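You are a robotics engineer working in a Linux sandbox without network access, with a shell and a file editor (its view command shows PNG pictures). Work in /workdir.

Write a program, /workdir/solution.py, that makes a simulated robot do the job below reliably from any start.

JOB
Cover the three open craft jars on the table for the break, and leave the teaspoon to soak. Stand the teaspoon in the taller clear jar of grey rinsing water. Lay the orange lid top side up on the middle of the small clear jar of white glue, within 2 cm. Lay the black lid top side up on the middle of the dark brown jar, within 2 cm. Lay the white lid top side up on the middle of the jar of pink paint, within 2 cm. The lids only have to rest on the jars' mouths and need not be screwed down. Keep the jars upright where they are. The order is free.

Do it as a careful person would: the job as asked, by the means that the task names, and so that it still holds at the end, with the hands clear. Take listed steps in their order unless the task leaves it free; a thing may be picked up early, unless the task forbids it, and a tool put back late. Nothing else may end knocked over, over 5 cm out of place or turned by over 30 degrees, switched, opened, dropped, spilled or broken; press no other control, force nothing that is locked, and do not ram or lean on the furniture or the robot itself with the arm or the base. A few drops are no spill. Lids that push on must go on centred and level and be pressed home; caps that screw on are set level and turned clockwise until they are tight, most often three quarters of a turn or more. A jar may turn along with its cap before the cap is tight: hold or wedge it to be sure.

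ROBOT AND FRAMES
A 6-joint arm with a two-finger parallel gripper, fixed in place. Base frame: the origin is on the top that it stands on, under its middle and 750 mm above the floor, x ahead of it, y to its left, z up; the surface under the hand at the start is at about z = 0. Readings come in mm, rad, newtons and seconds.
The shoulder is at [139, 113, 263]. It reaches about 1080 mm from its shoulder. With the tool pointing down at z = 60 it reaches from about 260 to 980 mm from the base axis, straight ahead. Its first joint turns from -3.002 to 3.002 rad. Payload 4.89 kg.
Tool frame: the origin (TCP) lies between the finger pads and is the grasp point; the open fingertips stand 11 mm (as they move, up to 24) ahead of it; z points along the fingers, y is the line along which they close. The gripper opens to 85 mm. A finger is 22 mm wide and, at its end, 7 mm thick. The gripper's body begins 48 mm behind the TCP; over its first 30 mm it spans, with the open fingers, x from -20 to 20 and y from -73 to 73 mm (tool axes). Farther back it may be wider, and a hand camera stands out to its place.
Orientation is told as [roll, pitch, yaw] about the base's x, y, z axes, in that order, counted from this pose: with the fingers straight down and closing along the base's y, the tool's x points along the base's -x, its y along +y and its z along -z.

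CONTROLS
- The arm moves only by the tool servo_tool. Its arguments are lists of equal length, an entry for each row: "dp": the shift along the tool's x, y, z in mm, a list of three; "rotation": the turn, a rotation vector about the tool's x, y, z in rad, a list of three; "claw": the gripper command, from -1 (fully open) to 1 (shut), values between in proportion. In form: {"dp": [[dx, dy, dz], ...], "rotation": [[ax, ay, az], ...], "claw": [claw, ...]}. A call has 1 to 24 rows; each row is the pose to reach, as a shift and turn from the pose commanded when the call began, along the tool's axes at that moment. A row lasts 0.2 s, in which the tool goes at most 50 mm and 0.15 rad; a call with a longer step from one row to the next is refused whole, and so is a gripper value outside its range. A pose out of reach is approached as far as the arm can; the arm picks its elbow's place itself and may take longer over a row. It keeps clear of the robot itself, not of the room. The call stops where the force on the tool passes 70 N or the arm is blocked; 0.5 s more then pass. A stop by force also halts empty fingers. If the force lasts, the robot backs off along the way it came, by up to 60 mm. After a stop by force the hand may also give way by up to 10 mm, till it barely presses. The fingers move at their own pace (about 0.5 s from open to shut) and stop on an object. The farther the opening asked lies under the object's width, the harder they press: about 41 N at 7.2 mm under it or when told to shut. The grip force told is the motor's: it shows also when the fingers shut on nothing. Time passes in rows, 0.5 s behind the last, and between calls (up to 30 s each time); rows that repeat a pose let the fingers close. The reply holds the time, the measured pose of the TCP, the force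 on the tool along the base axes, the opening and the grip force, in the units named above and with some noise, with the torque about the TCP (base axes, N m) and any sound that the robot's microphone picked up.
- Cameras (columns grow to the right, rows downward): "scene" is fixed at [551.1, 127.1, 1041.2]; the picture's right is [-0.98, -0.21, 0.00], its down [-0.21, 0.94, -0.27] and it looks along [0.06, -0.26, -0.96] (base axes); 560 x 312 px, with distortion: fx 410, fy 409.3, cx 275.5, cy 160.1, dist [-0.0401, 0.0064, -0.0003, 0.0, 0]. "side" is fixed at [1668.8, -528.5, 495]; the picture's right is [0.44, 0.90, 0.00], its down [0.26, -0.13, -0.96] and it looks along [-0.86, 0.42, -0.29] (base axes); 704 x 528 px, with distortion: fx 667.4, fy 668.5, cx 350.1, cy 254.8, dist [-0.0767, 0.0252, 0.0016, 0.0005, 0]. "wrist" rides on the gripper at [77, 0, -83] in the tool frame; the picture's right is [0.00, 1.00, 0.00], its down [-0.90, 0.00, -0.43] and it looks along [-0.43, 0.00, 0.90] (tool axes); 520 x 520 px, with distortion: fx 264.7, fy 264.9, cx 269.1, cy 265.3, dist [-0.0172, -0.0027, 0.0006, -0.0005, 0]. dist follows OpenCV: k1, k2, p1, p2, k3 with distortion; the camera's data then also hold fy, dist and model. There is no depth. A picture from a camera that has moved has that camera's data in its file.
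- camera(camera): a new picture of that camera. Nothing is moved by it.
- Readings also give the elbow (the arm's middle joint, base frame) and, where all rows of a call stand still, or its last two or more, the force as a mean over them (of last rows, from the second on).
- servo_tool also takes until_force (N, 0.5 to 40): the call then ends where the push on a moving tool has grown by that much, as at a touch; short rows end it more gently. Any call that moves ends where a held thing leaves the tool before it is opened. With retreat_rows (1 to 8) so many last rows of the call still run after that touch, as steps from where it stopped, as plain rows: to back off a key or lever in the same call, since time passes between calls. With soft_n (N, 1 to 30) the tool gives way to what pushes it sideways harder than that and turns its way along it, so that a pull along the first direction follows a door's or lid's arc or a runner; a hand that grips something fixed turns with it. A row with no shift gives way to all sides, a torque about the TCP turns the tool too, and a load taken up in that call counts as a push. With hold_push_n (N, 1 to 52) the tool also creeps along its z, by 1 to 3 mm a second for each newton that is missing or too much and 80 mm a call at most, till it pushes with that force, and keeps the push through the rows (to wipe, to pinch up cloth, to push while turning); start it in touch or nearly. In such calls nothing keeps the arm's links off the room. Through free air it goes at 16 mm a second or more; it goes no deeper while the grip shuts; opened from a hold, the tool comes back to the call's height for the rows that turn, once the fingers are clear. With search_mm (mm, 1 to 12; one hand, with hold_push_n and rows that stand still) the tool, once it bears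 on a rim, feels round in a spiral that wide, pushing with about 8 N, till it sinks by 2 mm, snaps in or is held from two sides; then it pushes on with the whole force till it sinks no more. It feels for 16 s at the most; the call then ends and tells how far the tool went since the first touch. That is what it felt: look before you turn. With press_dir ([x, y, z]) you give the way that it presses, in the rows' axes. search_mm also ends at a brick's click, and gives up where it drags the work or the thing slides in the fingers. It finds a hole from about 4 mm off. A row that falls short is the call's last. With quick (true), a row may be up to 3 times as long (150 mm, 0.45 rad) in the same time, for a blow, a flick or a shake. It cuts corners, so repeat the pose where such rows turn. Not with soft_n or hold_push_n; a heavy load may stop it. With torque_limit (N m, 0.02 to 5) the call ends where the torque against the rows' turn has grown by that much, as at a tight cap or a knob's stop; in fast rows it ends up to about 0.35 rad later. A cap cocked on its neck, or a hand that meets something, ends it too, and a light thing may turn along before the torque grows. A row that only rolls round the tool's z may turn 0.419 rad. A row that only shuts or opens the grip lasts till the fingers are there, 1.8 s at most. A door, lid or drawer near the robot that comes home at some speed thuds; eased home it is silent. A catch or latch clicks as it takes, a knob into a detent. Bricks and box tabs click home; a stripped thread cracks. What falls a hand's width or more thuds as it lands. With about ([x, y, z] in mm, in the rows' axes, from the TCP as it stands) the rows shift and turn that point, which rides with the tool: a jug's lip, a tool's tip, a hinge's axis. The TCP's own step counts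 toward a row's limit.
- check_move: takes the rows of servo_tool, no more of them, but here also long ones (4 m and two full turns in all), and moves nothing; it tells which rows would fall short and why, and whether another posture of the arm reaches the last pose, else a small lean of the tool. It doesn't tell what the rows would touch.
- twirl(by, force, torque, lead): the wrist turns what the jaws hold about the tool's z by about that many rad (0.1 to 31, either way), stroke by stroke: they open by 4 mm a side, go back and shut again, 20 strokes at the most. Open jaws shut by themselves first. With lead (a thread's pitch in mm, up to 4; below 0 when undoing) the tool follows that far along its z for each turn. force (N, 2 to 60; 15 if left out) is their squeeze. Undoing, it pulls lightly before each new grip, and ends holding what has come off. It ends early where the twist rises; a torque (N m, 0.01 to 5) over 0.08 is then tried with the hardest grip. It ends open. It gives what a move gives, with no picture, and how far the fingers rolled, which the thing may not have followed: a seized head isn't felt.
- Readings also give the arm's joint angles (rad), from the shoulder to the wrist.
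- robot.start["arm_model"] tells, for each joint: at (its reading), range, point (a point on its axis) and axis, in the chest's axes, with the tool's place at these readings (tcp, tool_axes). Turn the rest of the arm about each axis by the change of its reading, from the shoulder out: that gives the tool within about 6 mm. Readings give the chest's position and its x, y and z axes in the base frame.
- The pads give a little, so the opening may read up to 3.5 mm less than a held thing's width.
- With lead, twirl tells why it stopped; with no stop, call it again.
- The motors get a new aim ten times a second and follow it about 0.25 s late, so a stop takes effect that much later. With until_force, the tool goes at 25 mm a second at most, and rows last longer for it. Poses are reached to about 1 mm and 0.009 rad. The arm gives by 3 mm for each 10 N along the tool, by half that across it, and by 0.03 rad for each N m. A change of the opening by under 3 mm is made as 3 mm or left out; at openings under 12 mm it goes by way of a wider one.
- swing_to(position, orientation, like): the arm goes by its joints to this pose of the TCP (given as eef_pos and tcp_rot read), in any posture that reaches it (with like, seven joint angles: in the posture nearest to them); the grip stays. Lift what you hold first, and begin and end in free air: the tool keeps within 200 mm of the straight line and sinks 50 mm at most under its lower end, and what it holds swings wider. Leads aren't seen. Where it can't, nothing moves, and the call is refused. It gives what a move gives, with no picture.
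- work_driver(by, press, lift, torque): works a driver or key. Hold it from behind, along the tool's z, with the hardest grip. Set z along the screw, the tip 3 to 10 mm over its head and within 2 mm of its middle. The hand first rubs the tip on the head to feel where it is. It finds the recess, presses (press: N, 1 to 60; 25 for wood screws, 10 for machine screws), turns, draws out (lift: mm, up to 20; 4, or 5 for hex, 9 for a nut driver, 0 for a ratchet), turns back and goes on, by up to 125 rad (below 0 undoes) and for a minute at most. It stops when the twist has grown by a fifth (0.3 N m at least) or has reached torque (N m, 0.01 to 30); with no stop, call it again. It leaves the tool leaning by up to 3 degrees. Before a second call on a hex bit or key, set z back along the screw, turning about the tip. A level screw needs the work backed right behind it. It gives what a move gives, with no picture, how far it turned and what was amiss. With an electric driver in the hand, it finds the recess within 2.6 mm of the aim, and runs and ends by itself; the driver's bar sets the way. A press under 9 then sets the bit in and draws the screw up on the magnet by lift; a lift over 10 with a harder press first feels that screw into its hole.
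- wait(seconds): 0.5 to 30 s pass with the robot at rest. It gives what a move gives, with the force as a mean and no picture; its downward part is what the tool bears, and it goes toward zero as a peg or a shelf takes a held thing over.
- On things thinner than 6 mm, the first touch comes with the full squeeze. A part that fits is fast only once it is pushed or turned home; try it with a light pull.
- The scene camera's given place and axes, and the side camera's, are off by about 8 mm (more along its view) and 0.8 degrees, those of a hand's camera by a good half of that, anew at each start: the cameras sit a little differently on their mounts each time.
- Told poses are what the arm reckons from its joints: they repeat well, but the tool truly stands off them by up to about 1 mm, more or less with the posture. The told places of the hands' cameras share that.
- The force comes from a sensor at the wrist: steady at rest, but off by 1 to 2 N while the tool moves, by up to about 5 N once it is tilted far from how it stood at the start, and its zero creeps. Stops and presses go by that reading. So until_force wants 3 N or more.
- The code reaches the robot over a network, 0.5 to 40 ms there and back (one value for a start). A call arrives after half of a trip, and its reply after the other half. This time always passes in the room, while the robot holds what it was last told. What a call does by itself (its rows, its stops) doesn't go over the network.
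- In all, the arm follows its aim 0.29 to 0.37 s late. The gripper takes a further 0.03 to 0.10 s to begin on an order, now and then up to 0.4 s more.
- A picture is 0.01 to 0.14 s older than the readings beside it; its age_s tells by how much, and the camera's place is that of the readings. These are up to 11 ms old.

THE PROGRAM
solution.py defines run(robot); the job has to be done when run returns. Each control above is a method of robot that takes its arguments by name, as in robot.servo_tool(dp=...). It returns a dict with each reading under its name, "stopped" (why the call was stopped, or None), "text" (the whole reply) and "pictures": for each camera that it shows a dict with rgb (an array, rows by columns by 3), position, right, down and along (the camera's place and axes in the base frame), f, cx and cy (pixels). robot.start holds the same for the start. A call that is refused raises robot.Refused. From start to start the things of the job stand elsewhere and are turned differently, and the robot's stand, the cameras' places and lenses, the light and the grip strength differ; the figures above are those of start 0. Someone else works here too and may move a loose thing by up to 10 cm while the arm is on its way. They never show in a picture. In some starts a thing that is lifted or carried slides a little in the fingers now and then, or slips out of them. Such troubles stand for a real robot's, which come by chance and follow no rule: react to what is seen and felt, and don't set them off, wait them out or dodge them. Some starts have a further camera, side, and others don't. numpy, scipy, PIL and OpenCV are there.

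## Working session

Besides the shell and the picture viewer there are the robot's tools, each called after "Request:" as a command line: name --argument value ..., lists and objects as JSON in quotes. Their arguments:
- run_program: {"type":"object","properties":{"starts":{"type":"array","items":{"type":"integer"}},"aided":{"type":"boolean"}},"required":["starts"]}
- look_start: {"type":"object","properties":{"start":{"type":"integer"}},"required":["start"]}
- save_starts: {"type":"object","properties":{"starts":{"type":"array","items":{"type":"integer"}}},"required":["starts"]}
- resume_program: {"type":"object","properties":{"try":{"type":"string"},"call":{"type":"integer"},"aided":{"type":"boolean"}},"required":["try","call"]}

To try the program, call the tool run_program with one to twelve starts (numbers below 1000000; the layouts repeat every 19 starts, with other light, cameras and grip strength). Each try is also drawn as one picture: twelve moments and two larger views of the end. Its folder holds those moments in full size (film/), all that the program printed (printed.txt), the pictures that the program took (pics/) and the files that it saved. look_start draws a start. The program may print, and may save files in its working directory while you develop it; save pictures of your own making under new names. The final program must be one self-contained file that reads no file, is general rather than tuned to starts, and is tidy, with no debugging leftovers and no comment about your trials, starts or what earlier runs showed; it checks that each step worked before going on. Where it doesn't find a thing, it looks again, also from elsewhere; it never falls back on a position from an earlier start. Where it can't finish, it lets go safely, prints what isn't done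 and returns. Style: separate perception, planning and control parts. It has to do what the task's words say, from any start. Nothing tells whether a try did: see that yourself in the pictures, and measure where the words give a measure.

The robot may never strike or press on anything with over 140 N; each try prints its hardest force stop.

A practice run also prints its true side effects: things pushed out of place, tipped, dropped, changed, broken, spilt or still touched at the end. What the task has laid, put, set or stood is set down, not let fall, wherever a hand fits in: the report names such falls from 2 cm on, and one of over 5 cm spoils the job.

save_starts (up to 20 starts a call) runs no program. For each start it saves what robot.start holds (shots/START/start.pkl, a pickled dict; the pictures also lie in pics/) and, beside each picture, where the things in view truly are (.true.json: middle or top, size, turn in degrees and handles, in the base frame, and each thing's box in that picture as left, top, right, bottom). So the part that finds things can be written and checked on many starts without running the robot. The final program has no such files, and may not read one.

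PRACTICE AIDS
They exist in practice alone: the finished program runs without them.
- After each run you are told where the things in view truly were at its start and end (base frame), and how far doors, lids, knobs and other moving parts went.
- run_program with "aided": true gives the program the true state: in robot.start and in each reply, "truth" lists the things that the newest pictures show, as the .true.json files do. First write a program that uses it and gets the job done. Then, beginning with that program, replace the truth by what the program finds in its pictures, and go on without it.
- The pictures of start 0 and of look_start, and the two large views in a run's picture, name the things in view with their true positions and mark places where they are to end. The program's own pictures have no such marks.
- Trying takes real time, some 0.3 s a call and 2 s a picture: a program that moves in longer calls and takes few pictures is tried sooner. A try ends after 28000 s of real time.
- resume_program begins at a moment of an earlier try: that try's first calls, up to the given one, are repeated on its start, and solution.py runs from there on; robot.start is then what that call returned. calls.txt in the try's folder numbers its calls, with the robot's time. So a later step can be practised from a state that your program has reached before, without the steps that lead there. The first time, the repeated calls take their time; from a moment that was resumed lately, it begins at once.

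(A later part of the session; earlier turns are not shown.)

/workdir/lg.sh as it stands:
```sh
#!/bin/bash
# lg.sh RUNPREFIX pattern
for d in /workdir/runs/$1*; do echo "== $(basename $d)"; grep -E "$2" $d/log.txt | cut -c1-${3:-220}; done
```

Request:
run_program --starts '[3,5,11,4]' --aided true

```text
start 3: the program ran to its end; ended at 225 s after 184 calls; force stops 0; side effects: none; picture: runs/013_start3/film.png
truly, at the start (base frame, mm): teaspoon middle [644.0, -622.0, 7.0], turned -155.0 degrees; water jar middle [351.0, -561.0, 40.0], turned -148.0 degrees; glue jar lid middle [523.0, -424.0, 7.0], turned 45.0 degrees; glue jar middle [287.0, -400.0, 25.0], turned 0.0 degrees; resin jar lid middle [410.0, -311.0, 7.0], turned 45.0 degrees; resin jar middle [469.0, -487.0, 25.0], turned -128.0 degrees; pink paint jar lid middle [622.0, -509.0, 7.0], turned 45.0 degrees; pink paint jar middle [220.0, -271.0, 25.0], turned -34.0 degrees; sponge middle [152.0, -400.0, 16.0]
truly, at the end (base frame, mm): teaspoon middle [364.0, -561.0, 59.0], turned 180.0 degrees; water jar middle [351.0, -561.0, 40.0], turned -148.0 degrees; glue jar lid middle [287.0, -401.0, 50.0], turned 9.0 degrees; glue jar middle [287.0, -401.0, 25.0], turned 0.0 degrees; resin jar lid middle [469.0, -488.0, 50.0], turned 55.0 degrees; resin jar middle [469.0, -488.0, 25.0], turned -128.0 degrees; pink paint jar lid middle [220.0, -271.0, 50.0], turned 115.0 degrees; pink paint jar middle [220.0, -271.0, 25.0], turned -34.0 degrees; sponge middle [152.0, -400.0, 16.0]
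truly, parts that move: punch lever turns from 0 (shut) to 18 (open) degrees: -0 at the start, -0 to -0 on the way, -0 at the end

start 5: the program ran to its end; ended at 261 s after 212 calls; force stops 0; side effects: none; picture: runs/013_start5/film.png
truly, at the start (base frame, mm): teaspoon middle [958.0, -55.0, 7.0], turned -37.0 degrees; water jar middle [792.0, -189.0, 40.0], turned 3.0 degrees; glue jar lid middle [670.0, 70.0, 7.0], turned 90.0 degrees; glue jar middle [366.0, 25.0, 25.0], turned -107.0 degrees; resin jar lid middle [510.0, 70.0, 7.0], turned 90.0 degrees; resin jar middle [693.0, -84.0, 25.0], turned 89.0 degrees; pink paint jar lid middle [800.0, 80.0, 7.0], turned 90.0 degrees; pink paint jar middle [539.0, -21.0, 25.0], turned 39.0 degrees
truly, at the end (base frame, mm): teaspoon middle [798.0, -178.0, 59.0], turned -122.0 degrees; water jar middle [792.0, -189.0, 40.0], turned 3.0 degrees; glue jar lid middle [366.0, 25.0, 50.0], turned -160.0 degrees; glue jar middle [366.0, 25.0, 25.0], turned -107.0 degrees; resin jar lid middle [692.0, -85.0, 50.0], turned 90.0 degrees; resin jar middle [692.0, -85.0, 25.0], turned 89.0 degrees; pink paint jar lid middle [539.0, -20.0, 50.0], turned 30.0 degrees; pink paint jar middle [539.0, -20.0, 25.0], turned 38.0 degrees
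truly, parts that move: wheel plate turns from 0 (shut) to 360 (open) degrees: -0 at the start, -0 to -0 on the way, -0 at the end; glue trigger slides from 0 (shut) to 10 (open) mm: -0 at the start, -0 to -0 on the way, -0 at the end; punch lever turns from 0 (shut) to 18 (open) degrees: -0 at the start, -0 to -0 on the way, -0 at the end; glue gun power key slides from 0 (shut) to 3 (open) mm: -0 at the start, -0 to -0 on the way, -0 at the end
the white lid slipped out of the fingers

start 11: the program ran to its end; ended at 261 s after 205 calls; force stops 0; side effects: none; picture: runs/013_start11/film.png
truly, at the start (base frame, mm): teaspoon middle [-4.0, 941.0, 7.0], turned 178.0 degrees; water jar middle [195.0, 625.0, 40.0], turned -32.0 degrees; glue jar lid middle [-70.0, 620.0, 7.0], turned 180.0 degrees; glue jar middle [-89.0, 177.0, 25.0], turned 149.0 degrees; resin jar lid middle [-70.0, 460.0, 7.0], turned 180.0 degrees; resin jar middle [43.0, 827.0, 25.0], turned 87.0 degrees; pink paint jar lid middle [-80.0, 750.0, 7.0], turned 180.0 degrees; pink paint jar middle [81.0, 604.0, 25.0], turned -113.0 degrees; sponge middle [175.0, 340.0, 16.0]
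truly, at the end (base frame, mm): teaspoon middle [207.0, 619.0, 59.0], turned 150.0 degrees; water jar middle [195.0, 625.0, 40.0], turned -32.0 degrees; glue jar lid middle [-89.0, 178.0, 50.0], turned -35.0 degrees; glue jar middle [-89.0, 178.0, 25.0], turned 149.0 degrees; resin jar lid middle [43.0, 826.0, 50.0], turned 61.0 degrees; resin jar middle [43.0, 826.0, 25.0], turned 87.0 degrees; pink paint jar lid middle [81.0, 605.0, 50.0], turned 171.0 degrees; pink paint jar middle [81.0, 605.0, 25.0], turned -113.0 degrees; sponge middle [175.0, 340.0, 16.0]
truly, parts that move: punch lever turns from 0 (shut) to 18 (open) degrees: -0 at the start, -0 to -0 on the way, -0 at the end; wheel plate turns from 0 (shut) to 360 (open) degrees: -0 at the start, -0 to -0 on the way, -0 at the end; glue trigger slides from 0 (shut) to 10 (open) mm: -0 at the start, -0 to -0 on the way, -0 at the end

start 4: the program ran to its end; ended at 230 s after 184 calls; force stops 0; side effects: none; picture: runs/013_start4/film.png
truly, at the start (base frame, mm): teaspoon middle [940.0, -47.0, 7.0], turned -84.0 degrees; water jar middle [694.0, -222.0, 40.0], turned 32.0 degrees; glue jar lid middle [670.0, 70.0, 7.0], turned 90.0 degrees; glue jar middle [372.0, 68.0, 25.0], turned -33.0 degrees; resin jar lid middle [510.0, 70.0, 7.0], turned 90.0 degrees; resin jar middle [853.0, -87.0, 25.0], turned 107.0 degrees; pink paint jar lid middle [800.0, 80.0, 7.0], turned 90.0 degrees; pink paint jar middle [624.0, -55.0, 25.0], turned 46.0 degrees
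truly, at the end (base frame, mm): teaspoon middle [704.0, -214.0, 59.0], turned -137.0 degrees; water jar middle [694.0, -222.0, 40.0], turned 32.0 degrees; glue jar lid middle [373.0, 67.0, 50.0], turned -151.0 degrees; glue jar middle [373.0, 67.0, 25.0], turned -33.0 degrees; resin jar lid middle [853.0, -86.0, 50.0], turned 80.0 degrees; resin jar middle [853.0, -86.0, 25.0], turned 107.0 degrees; pink paint jar lid middle [624.0, -56.0, 50.0], turned 81.0 degrees; pink paint jar middle [624.0, -56.0, 25.0], turned 46.0 degrees
truly, parts that move: wheel plate turns from 0 (shut) to 360 (open) degrees: -0 at the start, -0 to -0 on the way, -0 at the end; punch lever turns from 0 (shut) to 18 (open) degrees: -0 at the start, -0 to -0 on the way, -0 at the end; glue trigger slides from 0 (shut) to 10 (open) mm: -0 at the start, -0 to -0 on the way, -0 at the end; glue gun power key slides from 0 (shut) to 3 (open) mm: -0 at the start, -0 to -0 on the way, -0 at the end
```

```bash
cd /workdir && ./lg.sh 013_start5 "." 170 | sed -n '28,100p'; ./lg.sh 013 "confirm|standing|STAND|ASIDE|END" 130 | grep -v " lid " 
```

```text
[100s c78 p23] confirm black lid [510.4  70.    7. ] slope 0.0 score 0.89 ERR [0.4 0.  0. ] tilt 0
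[101s c79 p23] grip black lid 63.2 26.8 [0.4 0.  0.1] [0.0, -0.1, 0.4]
[108s c85 p25] found brown jar [(array([692.6, -83.7,   0. ]), 0.98)]
[108s c85 p25] close brown jar [692.6 -83.7  25. ] slope 0.0 score 0.98 ERR [-0.4  0.3  0. ] tilt 0
[108s c85 p25] in hand change [-0.8 -0.2 -0.2] [ 0.1 -0.   0.9]
[108s c85 p25] held black lid [ 703.4 -164.8  119. ] slope 0.1 score 0.85 ERR [-0.6  0.2  0. ] tilt 0
[111s c89 p26] in hand change [-0.2  0.4  0. ] [ 0.3 -0.  -1. ]
[111s c89 p26] held black lid [692.5 -83.1  63.8] slope 0.2 score 0.83 ERR [ 0.5 -0.1 -0.2] tilt 0
[115s c91 p26] SEAT black lid True [-0.4 -0.3  0.4]
[121s c98 p28] found black lid [(array([691.4, -84.2,  43.2]), 0.92)]
[121s c98 p28] close black lid [691.4 -84.1  50.2] slope 0.6 score 0.92 ERR [-0.6  0.9  0.2] tilt 0
[121s c98 p28] RESULT black lid True
[125s c103 p30] found white lid [(array([799.6,  80.2,   0. ]), 0.88)]
[125s c103 p30] close white lid [799.6  80.2   7. ] slope 0.0 score 0.88 ERR [-0.4  0.2  0. ] tilt 0
[130s c108 p31] confirm white lid [800.   80.4   7. ] slope 0.0 score 0.83 ERR [-0.   0.4  0. ] tilt 0
[133s c110 p32] confirm white lid [800.2  80.2   7. ] slope 0.0 score 0.64 ERR [0.2 0.2 0. ] tilt 0
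[134s c111 p32] grip white lid 62.6 24.3 [0.1 0.3 0.2] [0.3, -0.5, -0.1]
[138s c114 p32] follow stopped in row 5: the held thing left the tool; the commanded pose is now the measured one [ 76.5  29.5 -11.1]
[138s c114 p32] dip 52.4 0.0
[139s c115 p32] then 52.4 0.0
[139s c115 p32] PRINT the white lid slipped out of the fingers
[145s c122 p35] far white lid [(array([780.3,  61.7,   0. ]), 0.83), (array([780.3,  61.7,   0. ]), 0.83), (array([780.3,  61.7,   0. ]), 0.83)]
[150s c127 p37] found white lid [(array([780.3,  61.7,   0. ]), 0.89)]
[150s c127 p37] close white lid [780.3  61.7   7. ] slope 0.0 score 0.89 ERR [-0.7  0.7  0. ] tilt 0
[155s c132 p38] confirm white lid [780.9  61.8   7. ] slope 0.0 score 0.85 ERR [-0.1  0.8  0. ] tilt 0
[158s c134 p39] confirm white lid [780.7  61.8   7. ] slope 0.0 score 0.58 ERR [-0.3  0.8  0. ] tilt 0
[159s c135 p39] grip white lid 63.2 26.9 [ 0.2 -0.6  0.4] [-0.1, -0.5, 0.8]
[165s c141 p41] found paint jar [(array([539.6, -21.5,   0. ]), 0.73)]
[165s c141 p41] close paint jar [539.6 -21.5  25. ] slope 0.0 score 0.73 ERR [ 0.6 -0.5  0. ] tilt 0
[165s c141 p41] in hand change [ 0.2  0.3 -1.4] [-0.8  0.2  0.2]
[165s c141 p41] held white lid [562.9 -97.6 120. ] slope 1.3 score 0.66 ERR [-0.1  0.4  1. ] tilt 1
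[169s c145 p42] in hand change [ 0.5 -0.1  0.1] [-0.2  0.4  0.4]
[169s c145 p42] held white lid [539.  -21.5  63.9] slope 0.6 score 0.76 ERR [0.  0.5 0.9] tilt 0
[171s c147 p42] SEAT white lid True [ 0.2 -0.3  7.6]
[172s c148 p42]    wrench [ 0.5 -0.2  1.3] [ 70.  30. -10.] [-23.1  53.8   0. ]
[177s c151 p42] SEAT white lid True [0.2 0.3 1.5]
[183s c158 p44] found white lid [(array([539.1, -19.6,  43.1]), 0.9)]
[183s c158 p44] close white lid [539.1 -19.5  50.1] slope 0.4 score 0.90 ERR [0.1 0.5 0.1] tilt 0
[183s c158 p44] RESULT white lid True
[190s c163 p46] found teaspoon [(array([958.4, -56.1,   0. ]), 0.8), (array([958.3, -56.1,   0.1]), 0.79), (array([956. , -53.9,   0.1]), 0.77)]
[190s c163 p46] close teaspoon [958.5 -56.    7. ] slope 1.2 score 0.80 ERR [ 0.5 -1.   0. ] tilt 0
[207s c169 p47] confirm teaspoon [957.8 -55.9   7. ] slope 1.2 score 0.79 ERR [-0.2 -0.9  0. ] tilt 0
[210s c171 p48] confirm teaspoon [958.6 -56.    7. ] slope 1.2 score 0.70 ERR [ 0.6 -1.   0. ] tilt 0
[211s c172 p48] grip teaspoon 8.2 26.7 [ 0.2 -0.1  0.1] [-0.1, -1.0, 0.1]
[217s c178 p50] found water jar [(array([ 791.2, -188.8,    0. ]), 0.66)]
[217s c178 p50] close water jar [ 791.2 -188.8   40. ] slope 0.0 score 0.66 ERR [-0.8  0.2  0. ] tilt 0
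[217s c178 p50] in hand change [-0.2  0.7 -0.8] [-0.2  0.5 -0.6]
[217s c178 p50] held teaspoon [ 715.1 -201.2  162.1] slope 37.8 score 0.88 ERR [-0.9 -0.2  0.1] tilt 38
[222s c181 p51] confirm water jar [ 791.6 -188.4   40. ] slope 0.0 score 0.52 ERR [-0.4  0.6  0. ] tilt 0
[222s c181 p51] in hand change [-0.2 -0.3 -0.1] [0.9 0.5 1.3]
[222s c181 p51] held teaspoon [ 797.7 -178.1  166.1] slope 74.7 score 0.80 ERR [-0.3 -0.1  0.1] tilt 76
[228s c183 p51] STAND True [-0.1  0.8 -0.7]
[228s c184 p52] confirm water jar [ 791.5 -188.5   40. ] slope 0.0 score 0.33 ERR [-0.5  0.5  0. ] tilt 0
[229s c185 p52] TRUTH moved teaspoon [798.0, -177.0, 71.0] {'name': 'teaspoon', 'centre': [798.0, -178.0, 59.0], 'size': [140.0, 29.0, 14.0], 'yaw': -122.0, 'tilt': 53, '
[235s c191 p54] standing teaspoon [ 798.5 -175.    58.3] slope 53.8 score 0.96 ERR [ 0.5  3.  -0.7] tilt 53
[235s c191 p54] RESULT teaspoon True
[241s c196 p56] found orange lid [(array([365.7,  25.6,  43.4]), 0.9)]
[241s c196 p56] close orange lid [365.7  25.6  50.4] slope 0.1 score 0.90 ERR [-0.3  0.6  0.4] tilt 0
[241s c196 p56] RESULT orange lid True
[246s c201 p58] found black lid [(array([691.3, -84.1,  43.9]), 0.93)]
[246s c201 p58] close black lid [691.3 -84.2  50.9] slope 1.0 score 0.93 ERR [-0.7  0.8  0.9] tilt 0
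[246s c201 p58] RESULT black lid True
[250s c206 p60] found white lid [(array([538.9, -19.3,  43. ]), 0.8), (array([538.9, -19.3,  43. ]), 0.8), (array([538.9, -19.3,  43. ]), 0.8)]
[250s c206 p60] close white lid [538.9 -19.4  50. ] slope 0.5 score 0.80 ERR [-0.1  0.6  0. ] tilt 0
[250s c206 p60] RESULT white lid True
[255s c211 p62] standing teaspoon [ 800.4 -177.    56.9] slope 59.5 score 0.94 ERR [ 2.4  1.  -2.1] tilt 53
[255s c211 p62] RESULT teaspoon True
[261s c212 p62] END cpu 38
== 013_start11
[180s c142 p40] confirm teaspoon [ -3.7 940.9   7. ] slope 2.4 score 0.93 ERR [ 0.3 -0.1 -0. ] tilt 0
[183s c144 p41] confirm teaspoon [ -3.3 940.8   7. ] slope 2.4 score 0.78 ERR [ 0.7 -0.2 -0. ] tilt 0
[193s c150 p41] ASIDE True [0.3 0.1 1.1]
[207s c162 p44] confirm teaspoon [-11.1 741.6   7. ] slope 2.0 score 0.82 ERR [-1.1  0.6 -0. ] tilt 0
[210s c164 p45] confirm teaspoon [-10.7 741.5   7. ] slope 2.0 score 0.77 ERR [-0.7  0.5 -0. ] tilt 0
[221s c174 p48] confirm water jar [194.9 624.6  40. ] slope 0.0 score 0.56 ERR [-0.1 -0.4  0. ] tilt 0
[227s c176 p48] STAND True [ 0.  -0.3 -1.2]
[227s c177 p49] confirm water jar [194.9 624.5  40. ] slope 0.0 score 0.60 ERR [-0.1 -0.5  0. ] tilt 0
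[234s c184 p51] standing teaspoon [205.9 616.1  58.2] slope 61.7 score 0.93 ERR [-1.1 -2.9 -0.8] tilt 53
[257s c204 p59] standing teaspoon [205.6 618.5  57.2] slope 53.5 score 0.93 ERR [-1.4 -0.5 -1.8] tilt 53
[261s c205 p59] END cpu 42
== 013_start3
[174s c141 p40] confirm teaspoon [ 643.4 -621.3    7. ] slope 2.2 score 0.89 ERR [-0.6  0.7 -0. ] tilt 0
[177s c143 p41] confirm teaspoon [ 643.7 -620.8    7. ] slope 2.2 score 0.75 ERR [-0.3  1.2 -0. ] tilt 0
[188s c153 p44] confirm water jar [ 351.1 -560.1   40. ] slope 0.0 score 0.64 ERR [0.1 0.9 0. ] tilt 0
[194s c155 p44] STAND True [ 0.2 -0.2 -2.2]
[194s c156 p45] confirm water jar [ 351.1 -559.3   40. ] slope 0.0 score 0.39 ERR [0.1 1.7 0. ] tilt 0
[202s c163 p47] standing teaspoon [ 366.6 -560.3   58.9] slope 54.0 score 0.94 ERR [ 2.6  0.7 -0.1] tilt 53
[221s c183 p55] standing teaspoon [ 362.2 -558.6   53.8] slope 57.0 score 0.89 ERR [-1.8  2.4 -5.2] tilt 53
[225s c184 p55] END cpu 41
== 013_start4
[178s c141 p40] confirm teaspoon [939.7 -47.8   7. ] slope 1.1 score 0.61 ERR [-0.3 -0.8 -0. ] tilt 0
[181s c143 p41] confirm teaspoon [938.8 -48.3   7. ] slope 1.1 score 0.57 ERR [-1.2 -1.3  0. ] tilt 0
[191s c153 p44] confirm water jar [ 693.4 -222.3   40. ] slope 0.0 score 0.57 ERR [-0.6 -0.3  0. ] tilt 0
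[197s c155 p44] STAND True [ 0.3  0.2 -1.9]
[197s c156 p45] confirm water jar [ 693.9 -221.6   40. ] slope 0.0 score 0.29 ERR [-0.1  0.4  0. ] tilt 0
[204s c163 p47] standing teaspoon [ 704.3 -213.4   56.4] slope 55.8 score 0.96 ERR [ 0.3  0.6 -2.6] tilt 53
[225s c183 p55] standing teaspoon [ 705.8 -213.2   58. ] slope 53.7 score 0.96 ERR [ 1.8  0.8 -1. ] tilt 53
[230s c184 p55] END cpu 38
== 013_start5
[207s c169 p47] confirm teaspoon [957.8 -55.9   7. ] slope 1.2 score 0.79 ERR [-0.2 -0.9  0. ] tilt 0
[210s c171 p48] confirm teaspoon [958.6 -56.    7. ] slope 1.2 score 0.70 ERR [ 0.6 -1.   0. ] tilt 0
[222s c181 p51] confirm water jar [ 791.6 -188.4   40. ] slope 0.0 score 0.52 ERR [-0.4  0.6  0. ] tilt 0
[228s c183 p51] STAND True [-0.1  0.8 -0.7]
[228s c184 p52] confirm water jar [ 791.5 -188.5   40. ] slope 0.0 score 0.33 ERR [-0.5  0.5  0. ] tilt 0
[235s c191 p54] standing teaspoon [ 798.5 -175.    58.3] slope 53.8 score 0.96 ERR [ 0.5  3.  -0.7] tilt 53
[255s c211 p62] standing teaspoon [ 800.4 -177.    56.9] slope 59.5 score 0.94 ERR [ 2.4  1.  -2.1] tilt 53
[261s c212 p62] END cpu 38
```

Request:
run_program --starts '[38,39,40,41,42,43,44,45,46,47,48,49]' --aided true

```text
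start 38: the program ran to its end; ended at 646 s after 520 calls; force stops 0; side effects: none; picture: runs/014_start38/film.png
truly, at the start (base frame, mm): teaspoon middle [921.0, 55.0, 7.0], turned -77.0 degrees; water jar middle [638.0, -237.0, 40.0], turned -169.0 degrees; glue jar lid middle [670.0, 70.0, 7.0], turned 90.0 degrees; glue jar middle [471.0, -61.0, 25.0], turned 20.0 degrees; resin jar lid middle [510.0, 70.0, 7.0], turned 90.0 degrees; resin jar middle [710.0, -26.0, 25.0], turned -23.0 degrees; pink paint jar lid middle [800.0, 80.0, 7.0], turned 90.0 degrees; pink paint jar middle [650.0, -119.0, 25.0], turned 18.0 degrees; sponge middle [390.0, -175.0, 16.0]
truly, at the end (base frame, mm): teaspoon middle [647.0, -222.0, 63.0], turned -143.0 degrees; water jar middle [638.0, -237.0, 40.0], turned -169.0 degrees; glue jar lid middle [472.0, -61.0, 50.0], turned 46.0 degrees; glue jar middle [472.0, -61.0, 25.0], turned 20.0 degrees; resin jar lid middle [710.0, -26.0, 50.0], turned 93.0 degrees; resin jar middle [710.0, -26.0, 25.0], turned -23.0 degrees; pink paint jar lid middle [650.0, -120.0, 50.0], turned 76.0 degrees; pink paint jar middle [650.0, -120.0, 25.0], turned 18.0 degrees; sponge middle [390.0, -175.0, 16.0]
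truly, parts that move: punch lever turns from 0 (shut) to 18 (open) degrees: -0 at the start, -0 to -0 on the way, -0 at the end; glue gun power key slides from 0 (shut) to 3 (open) mm: -0 at the start, -0 to -0 on the way, -0 at the end; wheel plate turns from 0 (shut) to 360 (open) degrees: -0 at the start, -0 to -0 on the way, -0 at the end; glue trigger slides from 0 (shut) to 10 (open) mm: -0 at the start, -0 to -0 on the way, -0 at the end; hot glue stick slides from 0 (shut) to 40 (open) mm: 0 at the start, 0 to 0 on the way, 0 at the end
the teaspoon is no longer where it was
the teaspoon is nowhere to be seen
the teaspoon is nowhere to be seen
Not done: the teaspoon is not in the water jar.

start 39: the program ran to its end; ended at 302 s after 244 calls; force stops 0; side effects: none; picture: runs/014_start39/film.png
truly, at the start (base frame, mm): teaspoon middle [974.0, 33.0, 7.0], turned -13.0 degrees; water jar middle [531.0, -276.0, 40.0], turned -74.0 degrees; glue jar lid middle [670.0, 70.0, 7.0], turned 90.0 degrees; glue jar middle [415.0, 16.0, 25.0], turned -171.0 degrees; resin jar lid middle [510.0, 70.0, 7.0], turned 90.0 degrees; resin jar middle [823.0, -49.0, 25.0], turned 119.0 degrees; pink paint jar lid middle [800.0, 80.0, 7.0], turned 90.0 degrees; pink paint jar middle [524.0, -40.0, 25.0], turned -130.0 degrees; sponge middle [390.0, -175.0, 16.0]; plywood plaque middle [610.0, -379.0, 3.0], turned 90.0 degrees; sequin sachet middle [337.0, -328.0, 10.0], turned 87.0 degrees; plywood plaque middle [695.0, -379.0, 3.0], turned 90.0 degrees; stopper middle [305.0, -322.0, 10.0], turned -147.0 degrees; steel dish middle [321.0, -342.0, 6.0], turned 90.0 degrees; glitter tube middle [313.0, -343.0, 8.0], turned -147.0 degrees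; big clay pot middle [580.0, -535.0, 86.0], turned 90.0 degrees
truly, at the end (base frame, mm): teaspoon middle [512.0, -286.0, 64.0], turned 30.0 degrees; water jar middle [531.0, -276.0, 40.0], turned -74.0 degrees; glue jar lid middle [416.0, 15.0, 50.0], turned -170.0 degrees; glue jar middle [416.0, 15.0, 25.0], turned -171.0 degrees; resin jar lid middle [824.0, -49.0, 50.0], turned 78.0 degrees; resin jar middle [824.0, -49.0, 25.0], turned 119.0 degrees; pink paint jar lid middle [525.0, -40.0, 50.0], turned 93.0 degrees; pink paint jar middle [525.0, -40.0, 25.0], turned -130.0 degrees; sponge middle [390.0, -175.0, 16.0]; plywood plaque middle [610.0, -379.0, 3.0], turned 90.0 degrees; sequin sachet middle [337.0, -328.0, 10.0], turned 87.0 degrees; plywood plaque middle [695.0, -379.0, 3.0], turned 90.0 degrees; stopper middle [305.0, -322.0, 10.0], turned -147.0 degrees; steel dish middle [321.0, -342.0, 6.0], turned 90.0 degrees; glitter tube middle [313.0, -343.0, 8.0], turned -147.0 degrees; big clay pot middle [580.0, -535.0, 86.0], turned 90.0 degrees
truly, parts that move: punch pin slides from 0 (shut) to 7 (open) mm: -0 at the start, -0 to -0 on the way, -0 at the end; wheel plate turns from 0 (shut) to 360 (open) degrees: -0 at the start, -0 to -0 on the way, -0 at the end; punch lever turns from 0 (shut) to 18 (open) degrees: -0 at the start, -0 to -0 on the way, -0 at the end

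start 40: the program ran to its end; ended at 229 s after 184 calls; force stops 0; side effects: none; picture: runs/014_start40/film.png
truly, at the start (base frame, mm): teaspoon middle [971.0, -15.0, 7.0], turned -59.0 degrees; water jar middle [505.0, -266.0, 40.0], turned 177.0 degrees; glue jar lid middle [670.0, 70.0, 7.0], turned 90.0 degrees; glue jar middle [507.0, -51.0, 25.0], turned 24.0 degrees; resin jar lid middle [510.0, 70.0, 7.0], turned 90.0 degrees; resin jar middle [611.0, -69.0, 25.0], turned -174.0 degrees; pink paint jar lid middle [800.0, 80.0, 7.0], turned 90.0 degrees; pink paint jar middle [394.0, 42.0, 25.0], turned -31.0 degrees; sponge middle [390.0, -175.0, 16.0]; rubber stamp middle [850.0, -275.0, 39.0], turned -180.0 degrees; plywood plaque middle [610.0, -379.0, 3.0], turned 90.0 degrees; plywood plaque middle [695.0, -379.0, 3.0], turned 90.0 degrees; mount card middle [790.0, -385.0, 1.0], turned -180.0 degrees
truly, at the end (base frame, mm): teaspoon middle [524.0, -245.0, 68.0], turned -133.0 degrees; water jar middle [505.0, -266.0, 40.0], turned 177.0 degrees; glue jar lid middle [506.0, -51.0, 50.0], turned 87.0 degrees; glue jar middle [506.0, -51.0, 25.0], turned 24.0 degrees; resin jar lid middle [612.0, -69.0, 50.0], turned 95.0 degrees; resin jar middle [612.0, -69.0, 25.0], turned -174.0 degrees; pink paint jar lid middle [394.0, 42.0, 50.0], turned 161.0 degrees; pink paint jar middle [394.0, 42.0, 25.0], turned -31.0 degrees; sponge middle [390.0, -175.0, 16.0]; rubber stamp middle [850.0, -275.0, 39.0], turned -180.0 degrees; plywood plaque middle [610.0, -379.0, 3.0], turned 90.0 degrees; plywood plaque middle [695.0, -379.0, 3.0], turned 90.0 degrees; mount card middle [790.0, -385.0, 1.0], turned -180.0 degrees
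truly, parts that move: wheel plate turns from 0 (shut) to 360 (open) degrees: -0 at the start, -0 to -0 on the way, -0 at the end; glue trigger slides from 0 (shut) to 10 (open) mm: -0 at the start, -0 to -0 on the way, -0 at the end; punch lever turns from 0 (shut) to 18 (open) degrees: -0 at the start, -0 to -0 on the way, -0 at the end; glue gun power key slides from 0 (shut) to 3 (open) mm: -0 at the start, -0 to -0 on the way, -0 at the end

start 41: the program ran to its end; ended at 231 s after 190 calls; force stops 0; side effects: none; picture: runs/014_start41/film.png
truly, at the start (base frame, mm): teaspoon middle [644.0, -622.0, 7.0], turned -155.0 degrees; water jar middle [351.0, -561.0, 40.0], turned -148.0 degrees; glue jar lid middle [523.0, -424.0, 7.0], turned 45.0 degrees; glue jar middle [287.0, -400.0, 25.0], turned 0.0 degrees; resin jar lid middle [410.0, -311.0, 7.0], turned 45.0 degrees; resin jar middle [469.0, -487.0, 25.0], turned -128.0 degrees; pink paint jar lid middle [622.0, -509.0, 7.0], turned 45.0 degrees; pink paint jar middle [220.0, -271.0, 25.0], turned -34.0 degrees; sponge middle [152.0, -400.0, 16.0]; sequin sachet middle [7.0, -470.0, 10.0], turned 42.0 degrees; stopper middle [-12.0, -444.0, 10.0], turned 168.0 degrees; glitter tube middle [-22.0, -464.0, 8.0], turned 168.0 degrees; steel dish middle [-15.0, -469.0, 6.0], turned 45.0 degrees; foam brush middle [-56.0, -379.0, 13.0], turned 61.0 degrees; foam brush middle [-89.0, -373.0, 15.0], turned 49.0 degrees; foam brush middle [-81.0, -385.0, 6.0], turned 26.0 degrees
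truly, at the end (base frame, mm): teaspoon middle [364.0, -562.0, 59.0], turned -179.0 degrees; water jar middle [351.0, -561.0, 40.0], turned -148.0 degrees; glue jar lid middle [287.0, -399.0, 50.0], turned 10.0 degrees; glue jar middle [287.0, -399.0, 25.0], turned 0.0 degrees; resin jar lid middle [470.0, -487.0, 50.0], turned 55.0 degrees; resin jar middle [470.0, -487.0, 25.0], turned -128.0 degrees; pink paint jar lid middle [219.0, -270.0, 50.0], turned 115.0 degrees; pink paint jar middle [219.0, -270.0, 25.0], turned -34.0 degrees; sponge middle [152.0, -400.0, 16.0]; sequin sachet middle [7.0, -470.0, 10.0], turned 42.0 degrees; stopper middle [-12.0, -444.0, 10.0], turned 168.0 degrees; glitter tube middle [-22.0, -464.0, 8.0], turned 168.0 degrees; steel dish middle [-15.0, -469.0, 6.0], turned 45.0 degrees; foam brush middle [-56.0, -379.0, 13.0], turned 61.0 degrees; foam brush middle [-89.0, -373.0, 15.0], turned 49.0 degrees; foam brush middle [-81.0, -385.0, 6.0], turned 26.0 degrees
truly, parts that move: glue trigger slides from 0 (shut) to 10 (open) mm: -0 at the start, -0 to -0 on the way, -0 at the end; punch lever turns from 0 (shut) to 18 (open) degrees: -0 at the start, -0 to -0 on the way, -0 at the end

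start 42: the program ran to its end; ended at 563 s after 493 calls; force stops 0; side effects: none; picture: runs/014_start42/film.png
truly, at the start (base frame, mm): teaspoon middle [940.0, -47.0, 7.0], turned -84.0 degrees; water jar middle [694.0, -222.0, 40.0], turned 32.0 degrees; glue jar lid middle [670.0, 70.0, 7.0], turned 90.0 degrees; glue jar middle [372.0, 68.0, 25.0], turned -33.0 degrees; resin jar lid middle [510.0, 70.0, 7.0], turned 90.0 degrees; resin jar middle [853.0, -87.0, 25.0], turned 107.0 degrees; pink paint jar lid middle [800.0, 80.0, 7.0], turned 90.0 degrees; pink paint jar middle [624.0, -55.0, 25.0], turned 46.0 degrees; big clay pot middle [580.0, -535.0, 86.0], turned 90.0 degrees; sequin sachet middle [337.0, -328.0, 10.0], turned 87.0 degrees; empty mini pot middle [405.0, -530.0, 20.0], turned 90.0 degrees; glitter tube middle [313.0, -344.0, 8.0], turned -147.0 degrees; steel dish middle [321.0, -342.0, 6.0], turned 90.0 degrees; wheel plate middle [580.0, -535.0, 44.0], turned to -0.0 degrees (shut 0.0, open 360.0); stopper middle [305.0, -322.0, 10.0], turned -147.0 degrees; plywood plaque middle [610.0, -379.0, 3.0], turned 90.0 degrees
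truly, at the end (base frame, mm): teaspoon middle [709.0, -205.0, 64.0], turned -135.0 degrees; water jar middle [694.0, -222.0, 40.0], turned 32.0 degrees; glue jar lid middle [372.0, 68.0, 50.0], turned 143.0 degrees; glue jar middle [372.0, 68.0, 25.0], turned -33.0 degrees; resin jar lid middle [853.0, -87.0, 50.0], turned 81.0 degrees; resin jar middle [853.0, -87.0, 25.0], turned 107.0 degrees; pink paint jar lid middle [623.0, -55.0, 50.0], turned 92.0 degrees; pink paint jar middle [623.0, -55.0, 25.0], turned 46.0 degrees; big clay pot middle [580.0, -535.0, 86.0], turned 90.0 degrees; sequin sachet middle [337.0, -328.0, 10.0], turned 87.0 degrees; empty mini pot middle [405.0, -530.0, 20.0], turned 90.0 degrees; glitter tube middle [313.0, -344.0, 8.0], turned -147.0 degrees; steel dish middle [321.0, -342.0, 6.0], turned 90.0 degrees; wheel plate middle [580.0, -535.0, 44.0], turned to -0.0 degrees (shut 0.0, open 360.0); stopper middle [305.0, -322.0, 10.0], turned -147.0 degrees; plywood plaque middle [610.0, -379.0, 3.0], turned 90.0 degrees
truly, parts that move: wheel plate turns from 0 (shut) to 360 (open) degrees: -0 at the start, -0 to -0 on the way, -0 at the end; punch lever turns from 0 (shut) to 18 (open) degrees: -0 at the start, -0 to -0 on the way, -0 at the end; glue trigger slides from 0 (shut) to 10 (open) mm: -0 at the start, -0 to -0 on the way, -0 at the end; hot glue stick slides from 0 (shut) to 40 (open) mm: 0 at the start, 0 to 0 on the way, 0 at the end; glue gun power key slides from 0 (shut) to 3 (open) mm: -0 at the start, -0 to -0 on the way, -0 at the end
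the glue jar is nowhere to be seen

start 43: the program ran to its end; ended at 314 s after 238 calls; force stops 0; side effects: none; picture: runs/014_start43/film.png
truly, at the start (base frame, mm): teaspoon middle [958.0, -55.0, 7.0], turned -37.0 degrees; water jar middle [792.0, -189.0, 40.0], turned 3.0 degrees; glue jar lid middle [670.0, 70.0, 7.0], turned 90.0 degrees; glue jar middle [366.0, 25.0, 25.0], turned -107.0 degrees; resin jar lid middle [510.0, 70.0, 7.0], turned 90.0 degrees; resin jar middle [693.0, -84.0, 25.0], turned 89.0 degrees; pink paint jar lid middle [800.0, 80.0, 7.0], turned 90.0 degrees; pink paint jar middle [539.0, -21.0, 25.0], turned 39.0 degrees; sponge middle [390.0, -175.0, 16.0]; sequin sachet middle [337.0, -328.0, 10.0], turned 87.0 degrees; stopper middle [305.0, -322.0, 10.0], turned -147.0 degrees; steel dish middle [321.0, -342.0, 6.0], turned 90.0 degrees; glitter tube middle [313.0, -343.0, 8.0], turned -147.0 degrees; plywood plaque middle [610.0, -379.0, 3.0], turned 90.0 degrees
truly, at the end (base frame, mm): teaspoon middle [798.0, -177.0, 59.0], turned -116.0 degrees; water jar middle [792.0, -189.0, 40.0], turned 3.0 degrees; glue jar lid middle [365.0, 24.0, 50.0], turned -147.0 degrees; glue jar middle [365.0, 24.0, 25.0], turned -107.0 degrees; resin jar lid middle [693.0, -84.0, 50.0], turned 90.0 degrees; resin jar middle [693.0, -84.0, 25.0], turned 89.0 degrees; pink paint jar lid middle [540.0, -21.0, 50.0], turned 89.0 degrees; pink paint jar middle [540.0, -21.0, 25.0], turned 39.0 degrees; sponge middle [390.0, -175.0, 16.0]; sequin sachet middle [337.0, -328.0, 10.0], turned 87.0 degrees; stopper middle [305.0, -322.0, 10.0], turned -147.0 degrees; steel dish middle [321.0, -342.0, 6.0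], turned 90.0 degrees; glitter tube middle [313.0, -343.0, 8.0], turned -147.0 degrees; plywood plaque middle [610.0, -379.0, 3.0], turned 90.0 degrees
truly, parts that move: wheel plate turns from 0 (shut) to 360 (open) degrees: -0 at the start, -0 to -0 on the way, -0 at the end; glue trigger slides from 0 (shut) to 10 (open) mm: -0 at the start, -0 to -0 on the way, -0 at the end; punch lever turns from 0 (shut) to 18 (open) degrees: -0 at the start, -0 to -0 on the way, -0 at the end; glue gun power key slides from 0 (shut) to 3 (open) mm: -0 at the start, -0 to -0 on the way, -0 at the end
the teaspoon is no longer where it was

start 44: the program ran to its end; ended at 249 s after 201 calls; force stops 0; side effects: none; picture: runs/014_start44/film.png
truly, at the start (base frame, mm): teaspoon middle [917.0, 65.0, 7.0], turned -76.0 degrees; water jar middle [634.0, -266.0, 40.0], turned 90.0 degrees; glue jar lid middle [620.0, 70.0, 7.0], turned 90.0 degrees; glue jar middle [457.0, -19.0, 25.0], turned 144.0 degrees; resin jar lid middle [460.0, 70.0, 7.0], turned 90.0 degrees; resin jar middle [760.0, -91.0, 25.0], turned -160.0 degrees; pink paint jar lid middle [750.0, 80.0, 7.0], turned 90.0 degrees; pink paint jar middle [545.0, -95.0, 25.0], turned -177.0 degrees; big clay pot middle [530.0, -535.0, 86.0], turned 90.0 degrees; empty mini pot middle [355.0, -530.0, 20.0], turned 90.0 degrees; wheel plate middle [530.0, -535.0, 44.0], turned to -0.0 degrees (shut 0.0, open 360.0); empty mini pot middle [370.0, -585.0, 20.0], turned 90.0 degrees; empty mini pot middle [312.0, -578.0, 20.0], turned 90.0 degrees; sequin sachet middle [287.0, -328.0, 10.0], turned 87.0 degrees; big clay pot middle [230.0, -555.0, 36.0], turned 90.0 degrees; glitter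 tube middle [263.0, -344.0, 8.0], turned -147.0 degrees
truly, at the end (base frame, mm): teaspoon middle [639.0, -250.0, 60.0], turned -140.0 degrees; water jar middle [634.0, -266.0, 40.0], turned 90.0 degrees; glue jar lid middle [458.0, -19.0, 50.0], turned 35.0 degrees; glue jar middle [458.0, -19.0, 25.0], turned 144.0 degrees; resin jar lid middle [760.0, -91.0, 50.0], turned 90.0 degrees; resin jar middle [760.0, -91.0, 25.0], turned -160.0 degrees; pink paint jar lid middle [544.0, -94.0, 50.0], turned 65.0 degrees; pink paint jar middle [544.0, -94.0, 25.0], turned -177.0 degrees; big clay pot middle [530.0, -535.0, 86.0], turned 90.0 degrees; empty mini pot middle [355.0, -530.0, 20.0], turned 90.0 degrees; wheel plate middle [530.0, -535.0, 44.0], turned to -0.0 degrees (shut 0.0, open 360.0); empty mini pot middle [370.0, -585.0, 20.0], turned 90.0 degrees; empty mini pot middle [312.0, -578.0, 20.0], turned 90.0 degrees; sequin sachet middle [287.0, -328.0, 10.0], turned 87.0 degrees; big clay pot middle [230.0, -555.0, 36.0], turned 90.0 degrees; glitter tube middle [263.0, -344.0, 8.0], turned -147.0 degrees
truly, parts that move: wheel plate turns from 0 (shut) to 360 (open) degrees: -0 at the start, -0 to -0 on the way, -0 at the end; punch lever turns from 0 (shut) to 18 (open) degrees: -0 at the start, -0 to -0 on the way, -0 at the end; hot glue stick slides from 0 (shut) to 40 (open) mm: 0 at the start, 0 to 0 on the way, 0 at the end; glue gun power key slides from 0 (shut) to 3 (open) mm: -0 at the start, -0 to -0 on the way, -0 at the end; glue trigger slides from 0 (shut) to 10 (open) mm: -0 at the start, -0 to -0 on the way, -0 at the end
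the teaspoon is no longer where it was

start 45: the program ran to its end; ended at 258 s after 207 calls; force stops 0; side effects: none; picture: runs/014_start45/film.png
truly, at the start (base frame, mm): teaspoon middle [721.0, -608.0, 7.0], turned 131.0 degrees; water jar middle [368.0, -561.0, 40.0], turned -36.0 degrees; glue jar lid middle [488.0, -389.0, 7.0], turned 45.0 degrees; glue jar middle [310.0, -328.0, 25.0], turned 29.0 degrees; resin jar lid middle [375.0, -276.0, 7.0], turned 45.0 degrees; resin jar middle [545.0, -607.0, 25.0], turned 108.0 degrees; pink paint jar lid middle [587.0, -474.0, 7.0], turned 45.0 degrees; pink paint jar middle [236.0, -239.0, 25.0], turned 150.0 degrees; rubber stamp middle [371.0, -760.0, 39.0], turned 135.0 degrees
truly, at the end (base frame, mm): teaspoon middle [378.0, -569.0, 59.0], turned 148.0 degrees; water jar middle [368.0, -561.0, 40.0], turned -36.0 degrees; glue jar lid middle [310.0, -329.0, 50.0], turned 20.0 degrees; glue jar middle [310.0, -329.0, 25.0], turned 29.0 degrees; resin jar lid middle [545.0, -607.0, 50.0], turned 56.0 degrees; resin jar middle [545.0, -607.0, 25.0], turned 108.0 degrees; pink paint jar lid middle [236.0, -238.0, 50.0], turned 140.0 degrees; pink paint jar middle [236.0, -238.0, 25.0], turned 150.0 degrees; rubber stamp middle [371.0, -760.0, 39.0], turned 135.0 degrees
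truly, parts that move: glue trigger slides from 0 (shut) to 10 (open) mm: -0 at the start, -0 to -0 on the way, -0 at the end; glue gun power key slides from 0 (shut) to 3 (open) mm: -0 at the start, -0 to -0 on the way, -0 at the end; punch lever turns from 0 (shut) to 18 (open) degrees: -0 at the start, -0 to -0 on the way, -0 at the end

start 46: the program ran to its end; ended at 549 s after 508 calls; force stops 0; side effects: none; picture: runs/014_start46/film.png
truly, at the start (base frame, mm): teaspoon middle [566.0, -677.0, 7.0], turned 162.0 degrees; water jar middle [320.0, -569.0, 40.0], turned 147.0 degrees; glue jar lid middle [523.0, -424.0, 7.0], turned 45.0 degrees; glue jar middle [267.0, -257.0, 25.0], turned 105.0 degrees; resin jar lid middle [410.0, -311.0, 7.0], turned 45.0 degrees; resin jar middle [426.0, -529.0, 25.0], turned 144.0 degrees; pink paint jar lid middle [622.0, -509.0, 7.0], turned 45.0 degrees; pink paint jar middle [371.0, -405.0, 25.0], turned 71.0 degrees; sequin sachet middle [7.0, -470.0, 10.0], turned 42.0 degrees; glitter tube middle [-22.0, -464.0, 8.0], turned 168.0 degrees; steel dish middle [-15.0, -469.0, 6.0], turned 45.0 degrees; stopper middle [-12.0, -444.0, 10.0], turned 168.0 degrees; empty mini pot middle [-88.0, -661.0, 20.0], turned 45.0 degrees; big clay pot middle [32.0, -788.0, 86.0], turned 45.0 degrees; big clay pot middle [-194.0, -590.0, 36.0], turned 45.0 degrees; foam brush middle [-56.0, -379.0, 13.0], turned 61.0 degrees
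truly, at the end (base frame, mm): teaspoon middle [332.0, -580.0, 62.0], turned 164.0 degrees; water jar middle [320.0, -569.0, 40.0], turned 147.0 degrees; glue jar lid middle [266.0, -256.0, 50.0], turned 140.0 degrees; glue jar middle [266.0, -256.0, 25.0], turned 105.0 degrees; resin jar lid middle [426.0, -529.0, 50.0], turned 35.0 degrees; resin jar middle [426.0, -529.0, 25.0], turned 144.0 degrees; pink paint jar lid middle [371.0, -405.0, 50.0], turned 25.0 degrees; pink paint jar middle [371.0, -405.0, 25.0], turned 71.0 degrees; sequin sachet middle [7.0, -470.0, 10.0], turned 42.0 degrees; glitter tube middle [-22.0, -464.0, 8.0], turned 168.0 degrees; steel dish middle [-15.0, -469.0, 6.0], turned 45.0 degrees; stopper middle [-12.0, -444.0, 10.0], turned 168.0 degrees; empty mini pot middle [-88.0, -661.0, 20.0], turned 45.0 degrees; big clay pot middle [32.0, -788.0, 86.0], turned 45.0 degrees; big clay pot middle [-194.0, -590.0, 36.0], turned 45.0 degrees; foam brush middle [-56.0, -379.0, 13.0], turned 61.0 degrees
truly, parts that move: wheel plate turns from 0 (shut) to 360 (open) degrees: -0 at the start, -0 to -0 on the way, -0 at the end; punch lever turns from 0 (shut) to 18 (open) degrees: -0 at the start, -0 to -0 on the way, -0 at the end; hot glue stick slides from 0 (shut) to 40 (open) mm: 0 at the start, 0 to 0 on the way, 0 at the end; glue trigger slides from 0 (shut) to 10 (open) mm: -0 at the start, -0 to -0 on the way, -0 at the end; glue gun power key slides from 0 (shut) to 3 (open) mm: -0 at the start, -0 to -0 on the way, -0 at the end
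the teaspoon slipped out of the fingers
the teaspoon is nowhere to be seen

start 47: the program ran to its end; ended at 234 s after 188 calls; force stops 0; side effects: none; picture: runs/014_start47/film.png
truly, at the start (base frame, mm): teaspoon middle [933.0, -63.0, 7.0], turned -38.0 degrees; water jar middle [520.0, -255.0, 40.0], turned -22.0 degrees; glue jar lid middle [670.0, 70.0, 7.0], turned 90.0 degrees; glue jar middle [560.0, -23.0, 25.0], turned -120.0 degrees; resin jar lid middle [510.0, 70.0, 7.0], turned 90.0 degrees; resin jar middle [806.0, 0.0, 25.0], turned 2.0 degrees; pink paint jar lid middle [800.0, 80.0, 7.0], turned 90.0 degrees; pink paint jar middle [659.0, -30.0, 25.0], turned -158.0 degrees; sponge middle [390.0, -175.0, 16.0]
truly, at the end (base frame, mm): teaspoon middle [530.0, -247.0, 59.0], turned -148.0 degrees; water jar middle [520.0, -255.0, 40.0], turned -22.0 degrees; glue jar lid middle [559.0, -22.0, 50.0], turned 91.0 degrees; glue jar middle [559.0, -22.0, 25.0], turned -120.0 degrees; resin jar lid middle [806.0, 0.0, 50.0], turned 100.0 degrees; resin jar middle [806.0, 0.0, 25.0], turned 2.0 degrees; pink paint jar lid middle [658.0, -29.0, 50.0], turned 71.0 degrees; pink paint jar middle [658.0, -29.0, 25.0], turned -158.0 degrees; sponge middle [390.0, -175.0, 16.0]
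truly, parts that move: wheel plate turns from 0 (shut) to 360 (open) degrees: -0 at the start, -0 to -0 on the way, -0 at the end; glue trigger slides from 0 (shut) to 10 (open) mm: -0 at the start, -0 to -0 on the way, -0 at the end; punch lever turns from 0 (shut) to 18 (open) degrees: -0 at the start, -0 to -0 on the way, -0 at the end; glue gun power key slides from 0 (shut) to 3 (open) mm: -0 at the start, -0 to -0 on the way, -0 at the end

start 48: the program ran to its end; ended at 254 s after 204 calls; force stops 0; side effects: none; picture: runs/014_start48/film.png
truly, at the start (base frame, mm): teaspoon middle [918.0, 68.0, 7.0], turned -139.0 degrees; water jar middle [849.0, -150.0, 40.0], turned 97.0 degrees; glue jar lid middle [670.0, 70.0, 7.0], turned 90.0 degrees; glue jar middle [419.0, 37.0, 25.0], turned -93.0 degrees; resin jar lid middle [510.0, 70.0, 7.0], turned 90.0 degrees; resin jar middle [689.0, -33.0, 25.0], turned -55.0 degrees; pink paint jar lid middle [800.0, 80.0, 7.0], turned 90.0 degrees; pink paint jar middle [530.0, -29.0, 25.0], turned 76.0 degrees
truly, at the end (base frame, mm): teaspoon middle [854.0, -139.0, 59.0], turned -117.0 degrees; water jar middle [849.0, -150.0, 40.0], turned 97.0 degrees; glue jar lid middle [419.0, 36.0, 50.0], turned 165.0 degrees; glue jar middle [419.0, 36.0, 25.0], turned -93.0 degrees; resin jar lid middle [689.0, -32.0, 50.0], turned 90.0 degrees; resin jar middle [689.0, -32.0, 25.0], turned -55.0 degrees; pink paint jar lid middle [531.0, -29.0, 50.0], turned 66.0 degrees; pink paint jar middle [531.0, -29.0, 25.0], turned 76.0 degrees

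start 49: the program ran to its end; ended at 263 s after 204 calls; force stops 0; side effects: none; picture: runs/014_start49/film.png
truly, at the start (base frame, mm): teaspoon middle [-4.0, 941.0, 7.0], turned 178.0 degrees; water jar middle [195.0, 625.0, 40.0], turned -32.0 degrees; glue jar lid middle [-70.0, 620.0, 7.0], turned 180.0 degrees; glue jar middle [-89.0, 177.0, 25.0], turned 149.0 degrees; resin jar lid middle [-70.0, 460.0, 7.0], turned 180.0 degrees; resin jar middle [43.0, 827.0, 25.0], turned 87.0 degrees; pink paint jar lid middle [-80.0, 750.0, 7.0], turned 180.0 degrees; pink paint jar middle [81.0, 604.0, 25.0], turned -113.0 degrees; sponge middle [175.0, 340.0, 16.0]
truly, at the end (base frame, mm): teaspoon middle [208.0, 626.0, 59.0], turned -169.0 degrees; water jar middle [195.0, 625.0, 40.0], turned -32.0 degrees; glue jar lid middle [-87.0, 178.0, 50.0], turned -118.0 degrees; glue jar middle [-87.0, 178.0, 25.0], turned 149.0 degrees; resin jar lid middle [44.0, 828.0, 50.0], turned -86.0 degrees; resin jar middle [44.0, 828.0, 25.0], turned 87.0 degrees; pink paint jar lid middle [81.0, 604.0, 50.0], turned 161.0 degrees; pink paint jar middle [81.0, 604.0, 25.0], turned -112.0 degrees; sponge middle [175.0, 340.0, 16.0]
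truly, parts that move: punch lever turns from 0 (shut) to 18 (open) degrees: -0 at the start, -0 to -0 on the way, -0 at the end; wheel plate turns from 0 (shut) to 360 (open) degrees: -0 at the start, -0 to -0 on the way, -0 at the end; glue gun power key slides from 0 (shut) to 3 (open) mm: -0 at the start, -0 to -0 on the way, -0 at the end; glue trigger slides from 0 (shut) to 10 (open) mm: -0 at the start, -0 to -0 on the way, -0 at the end
```

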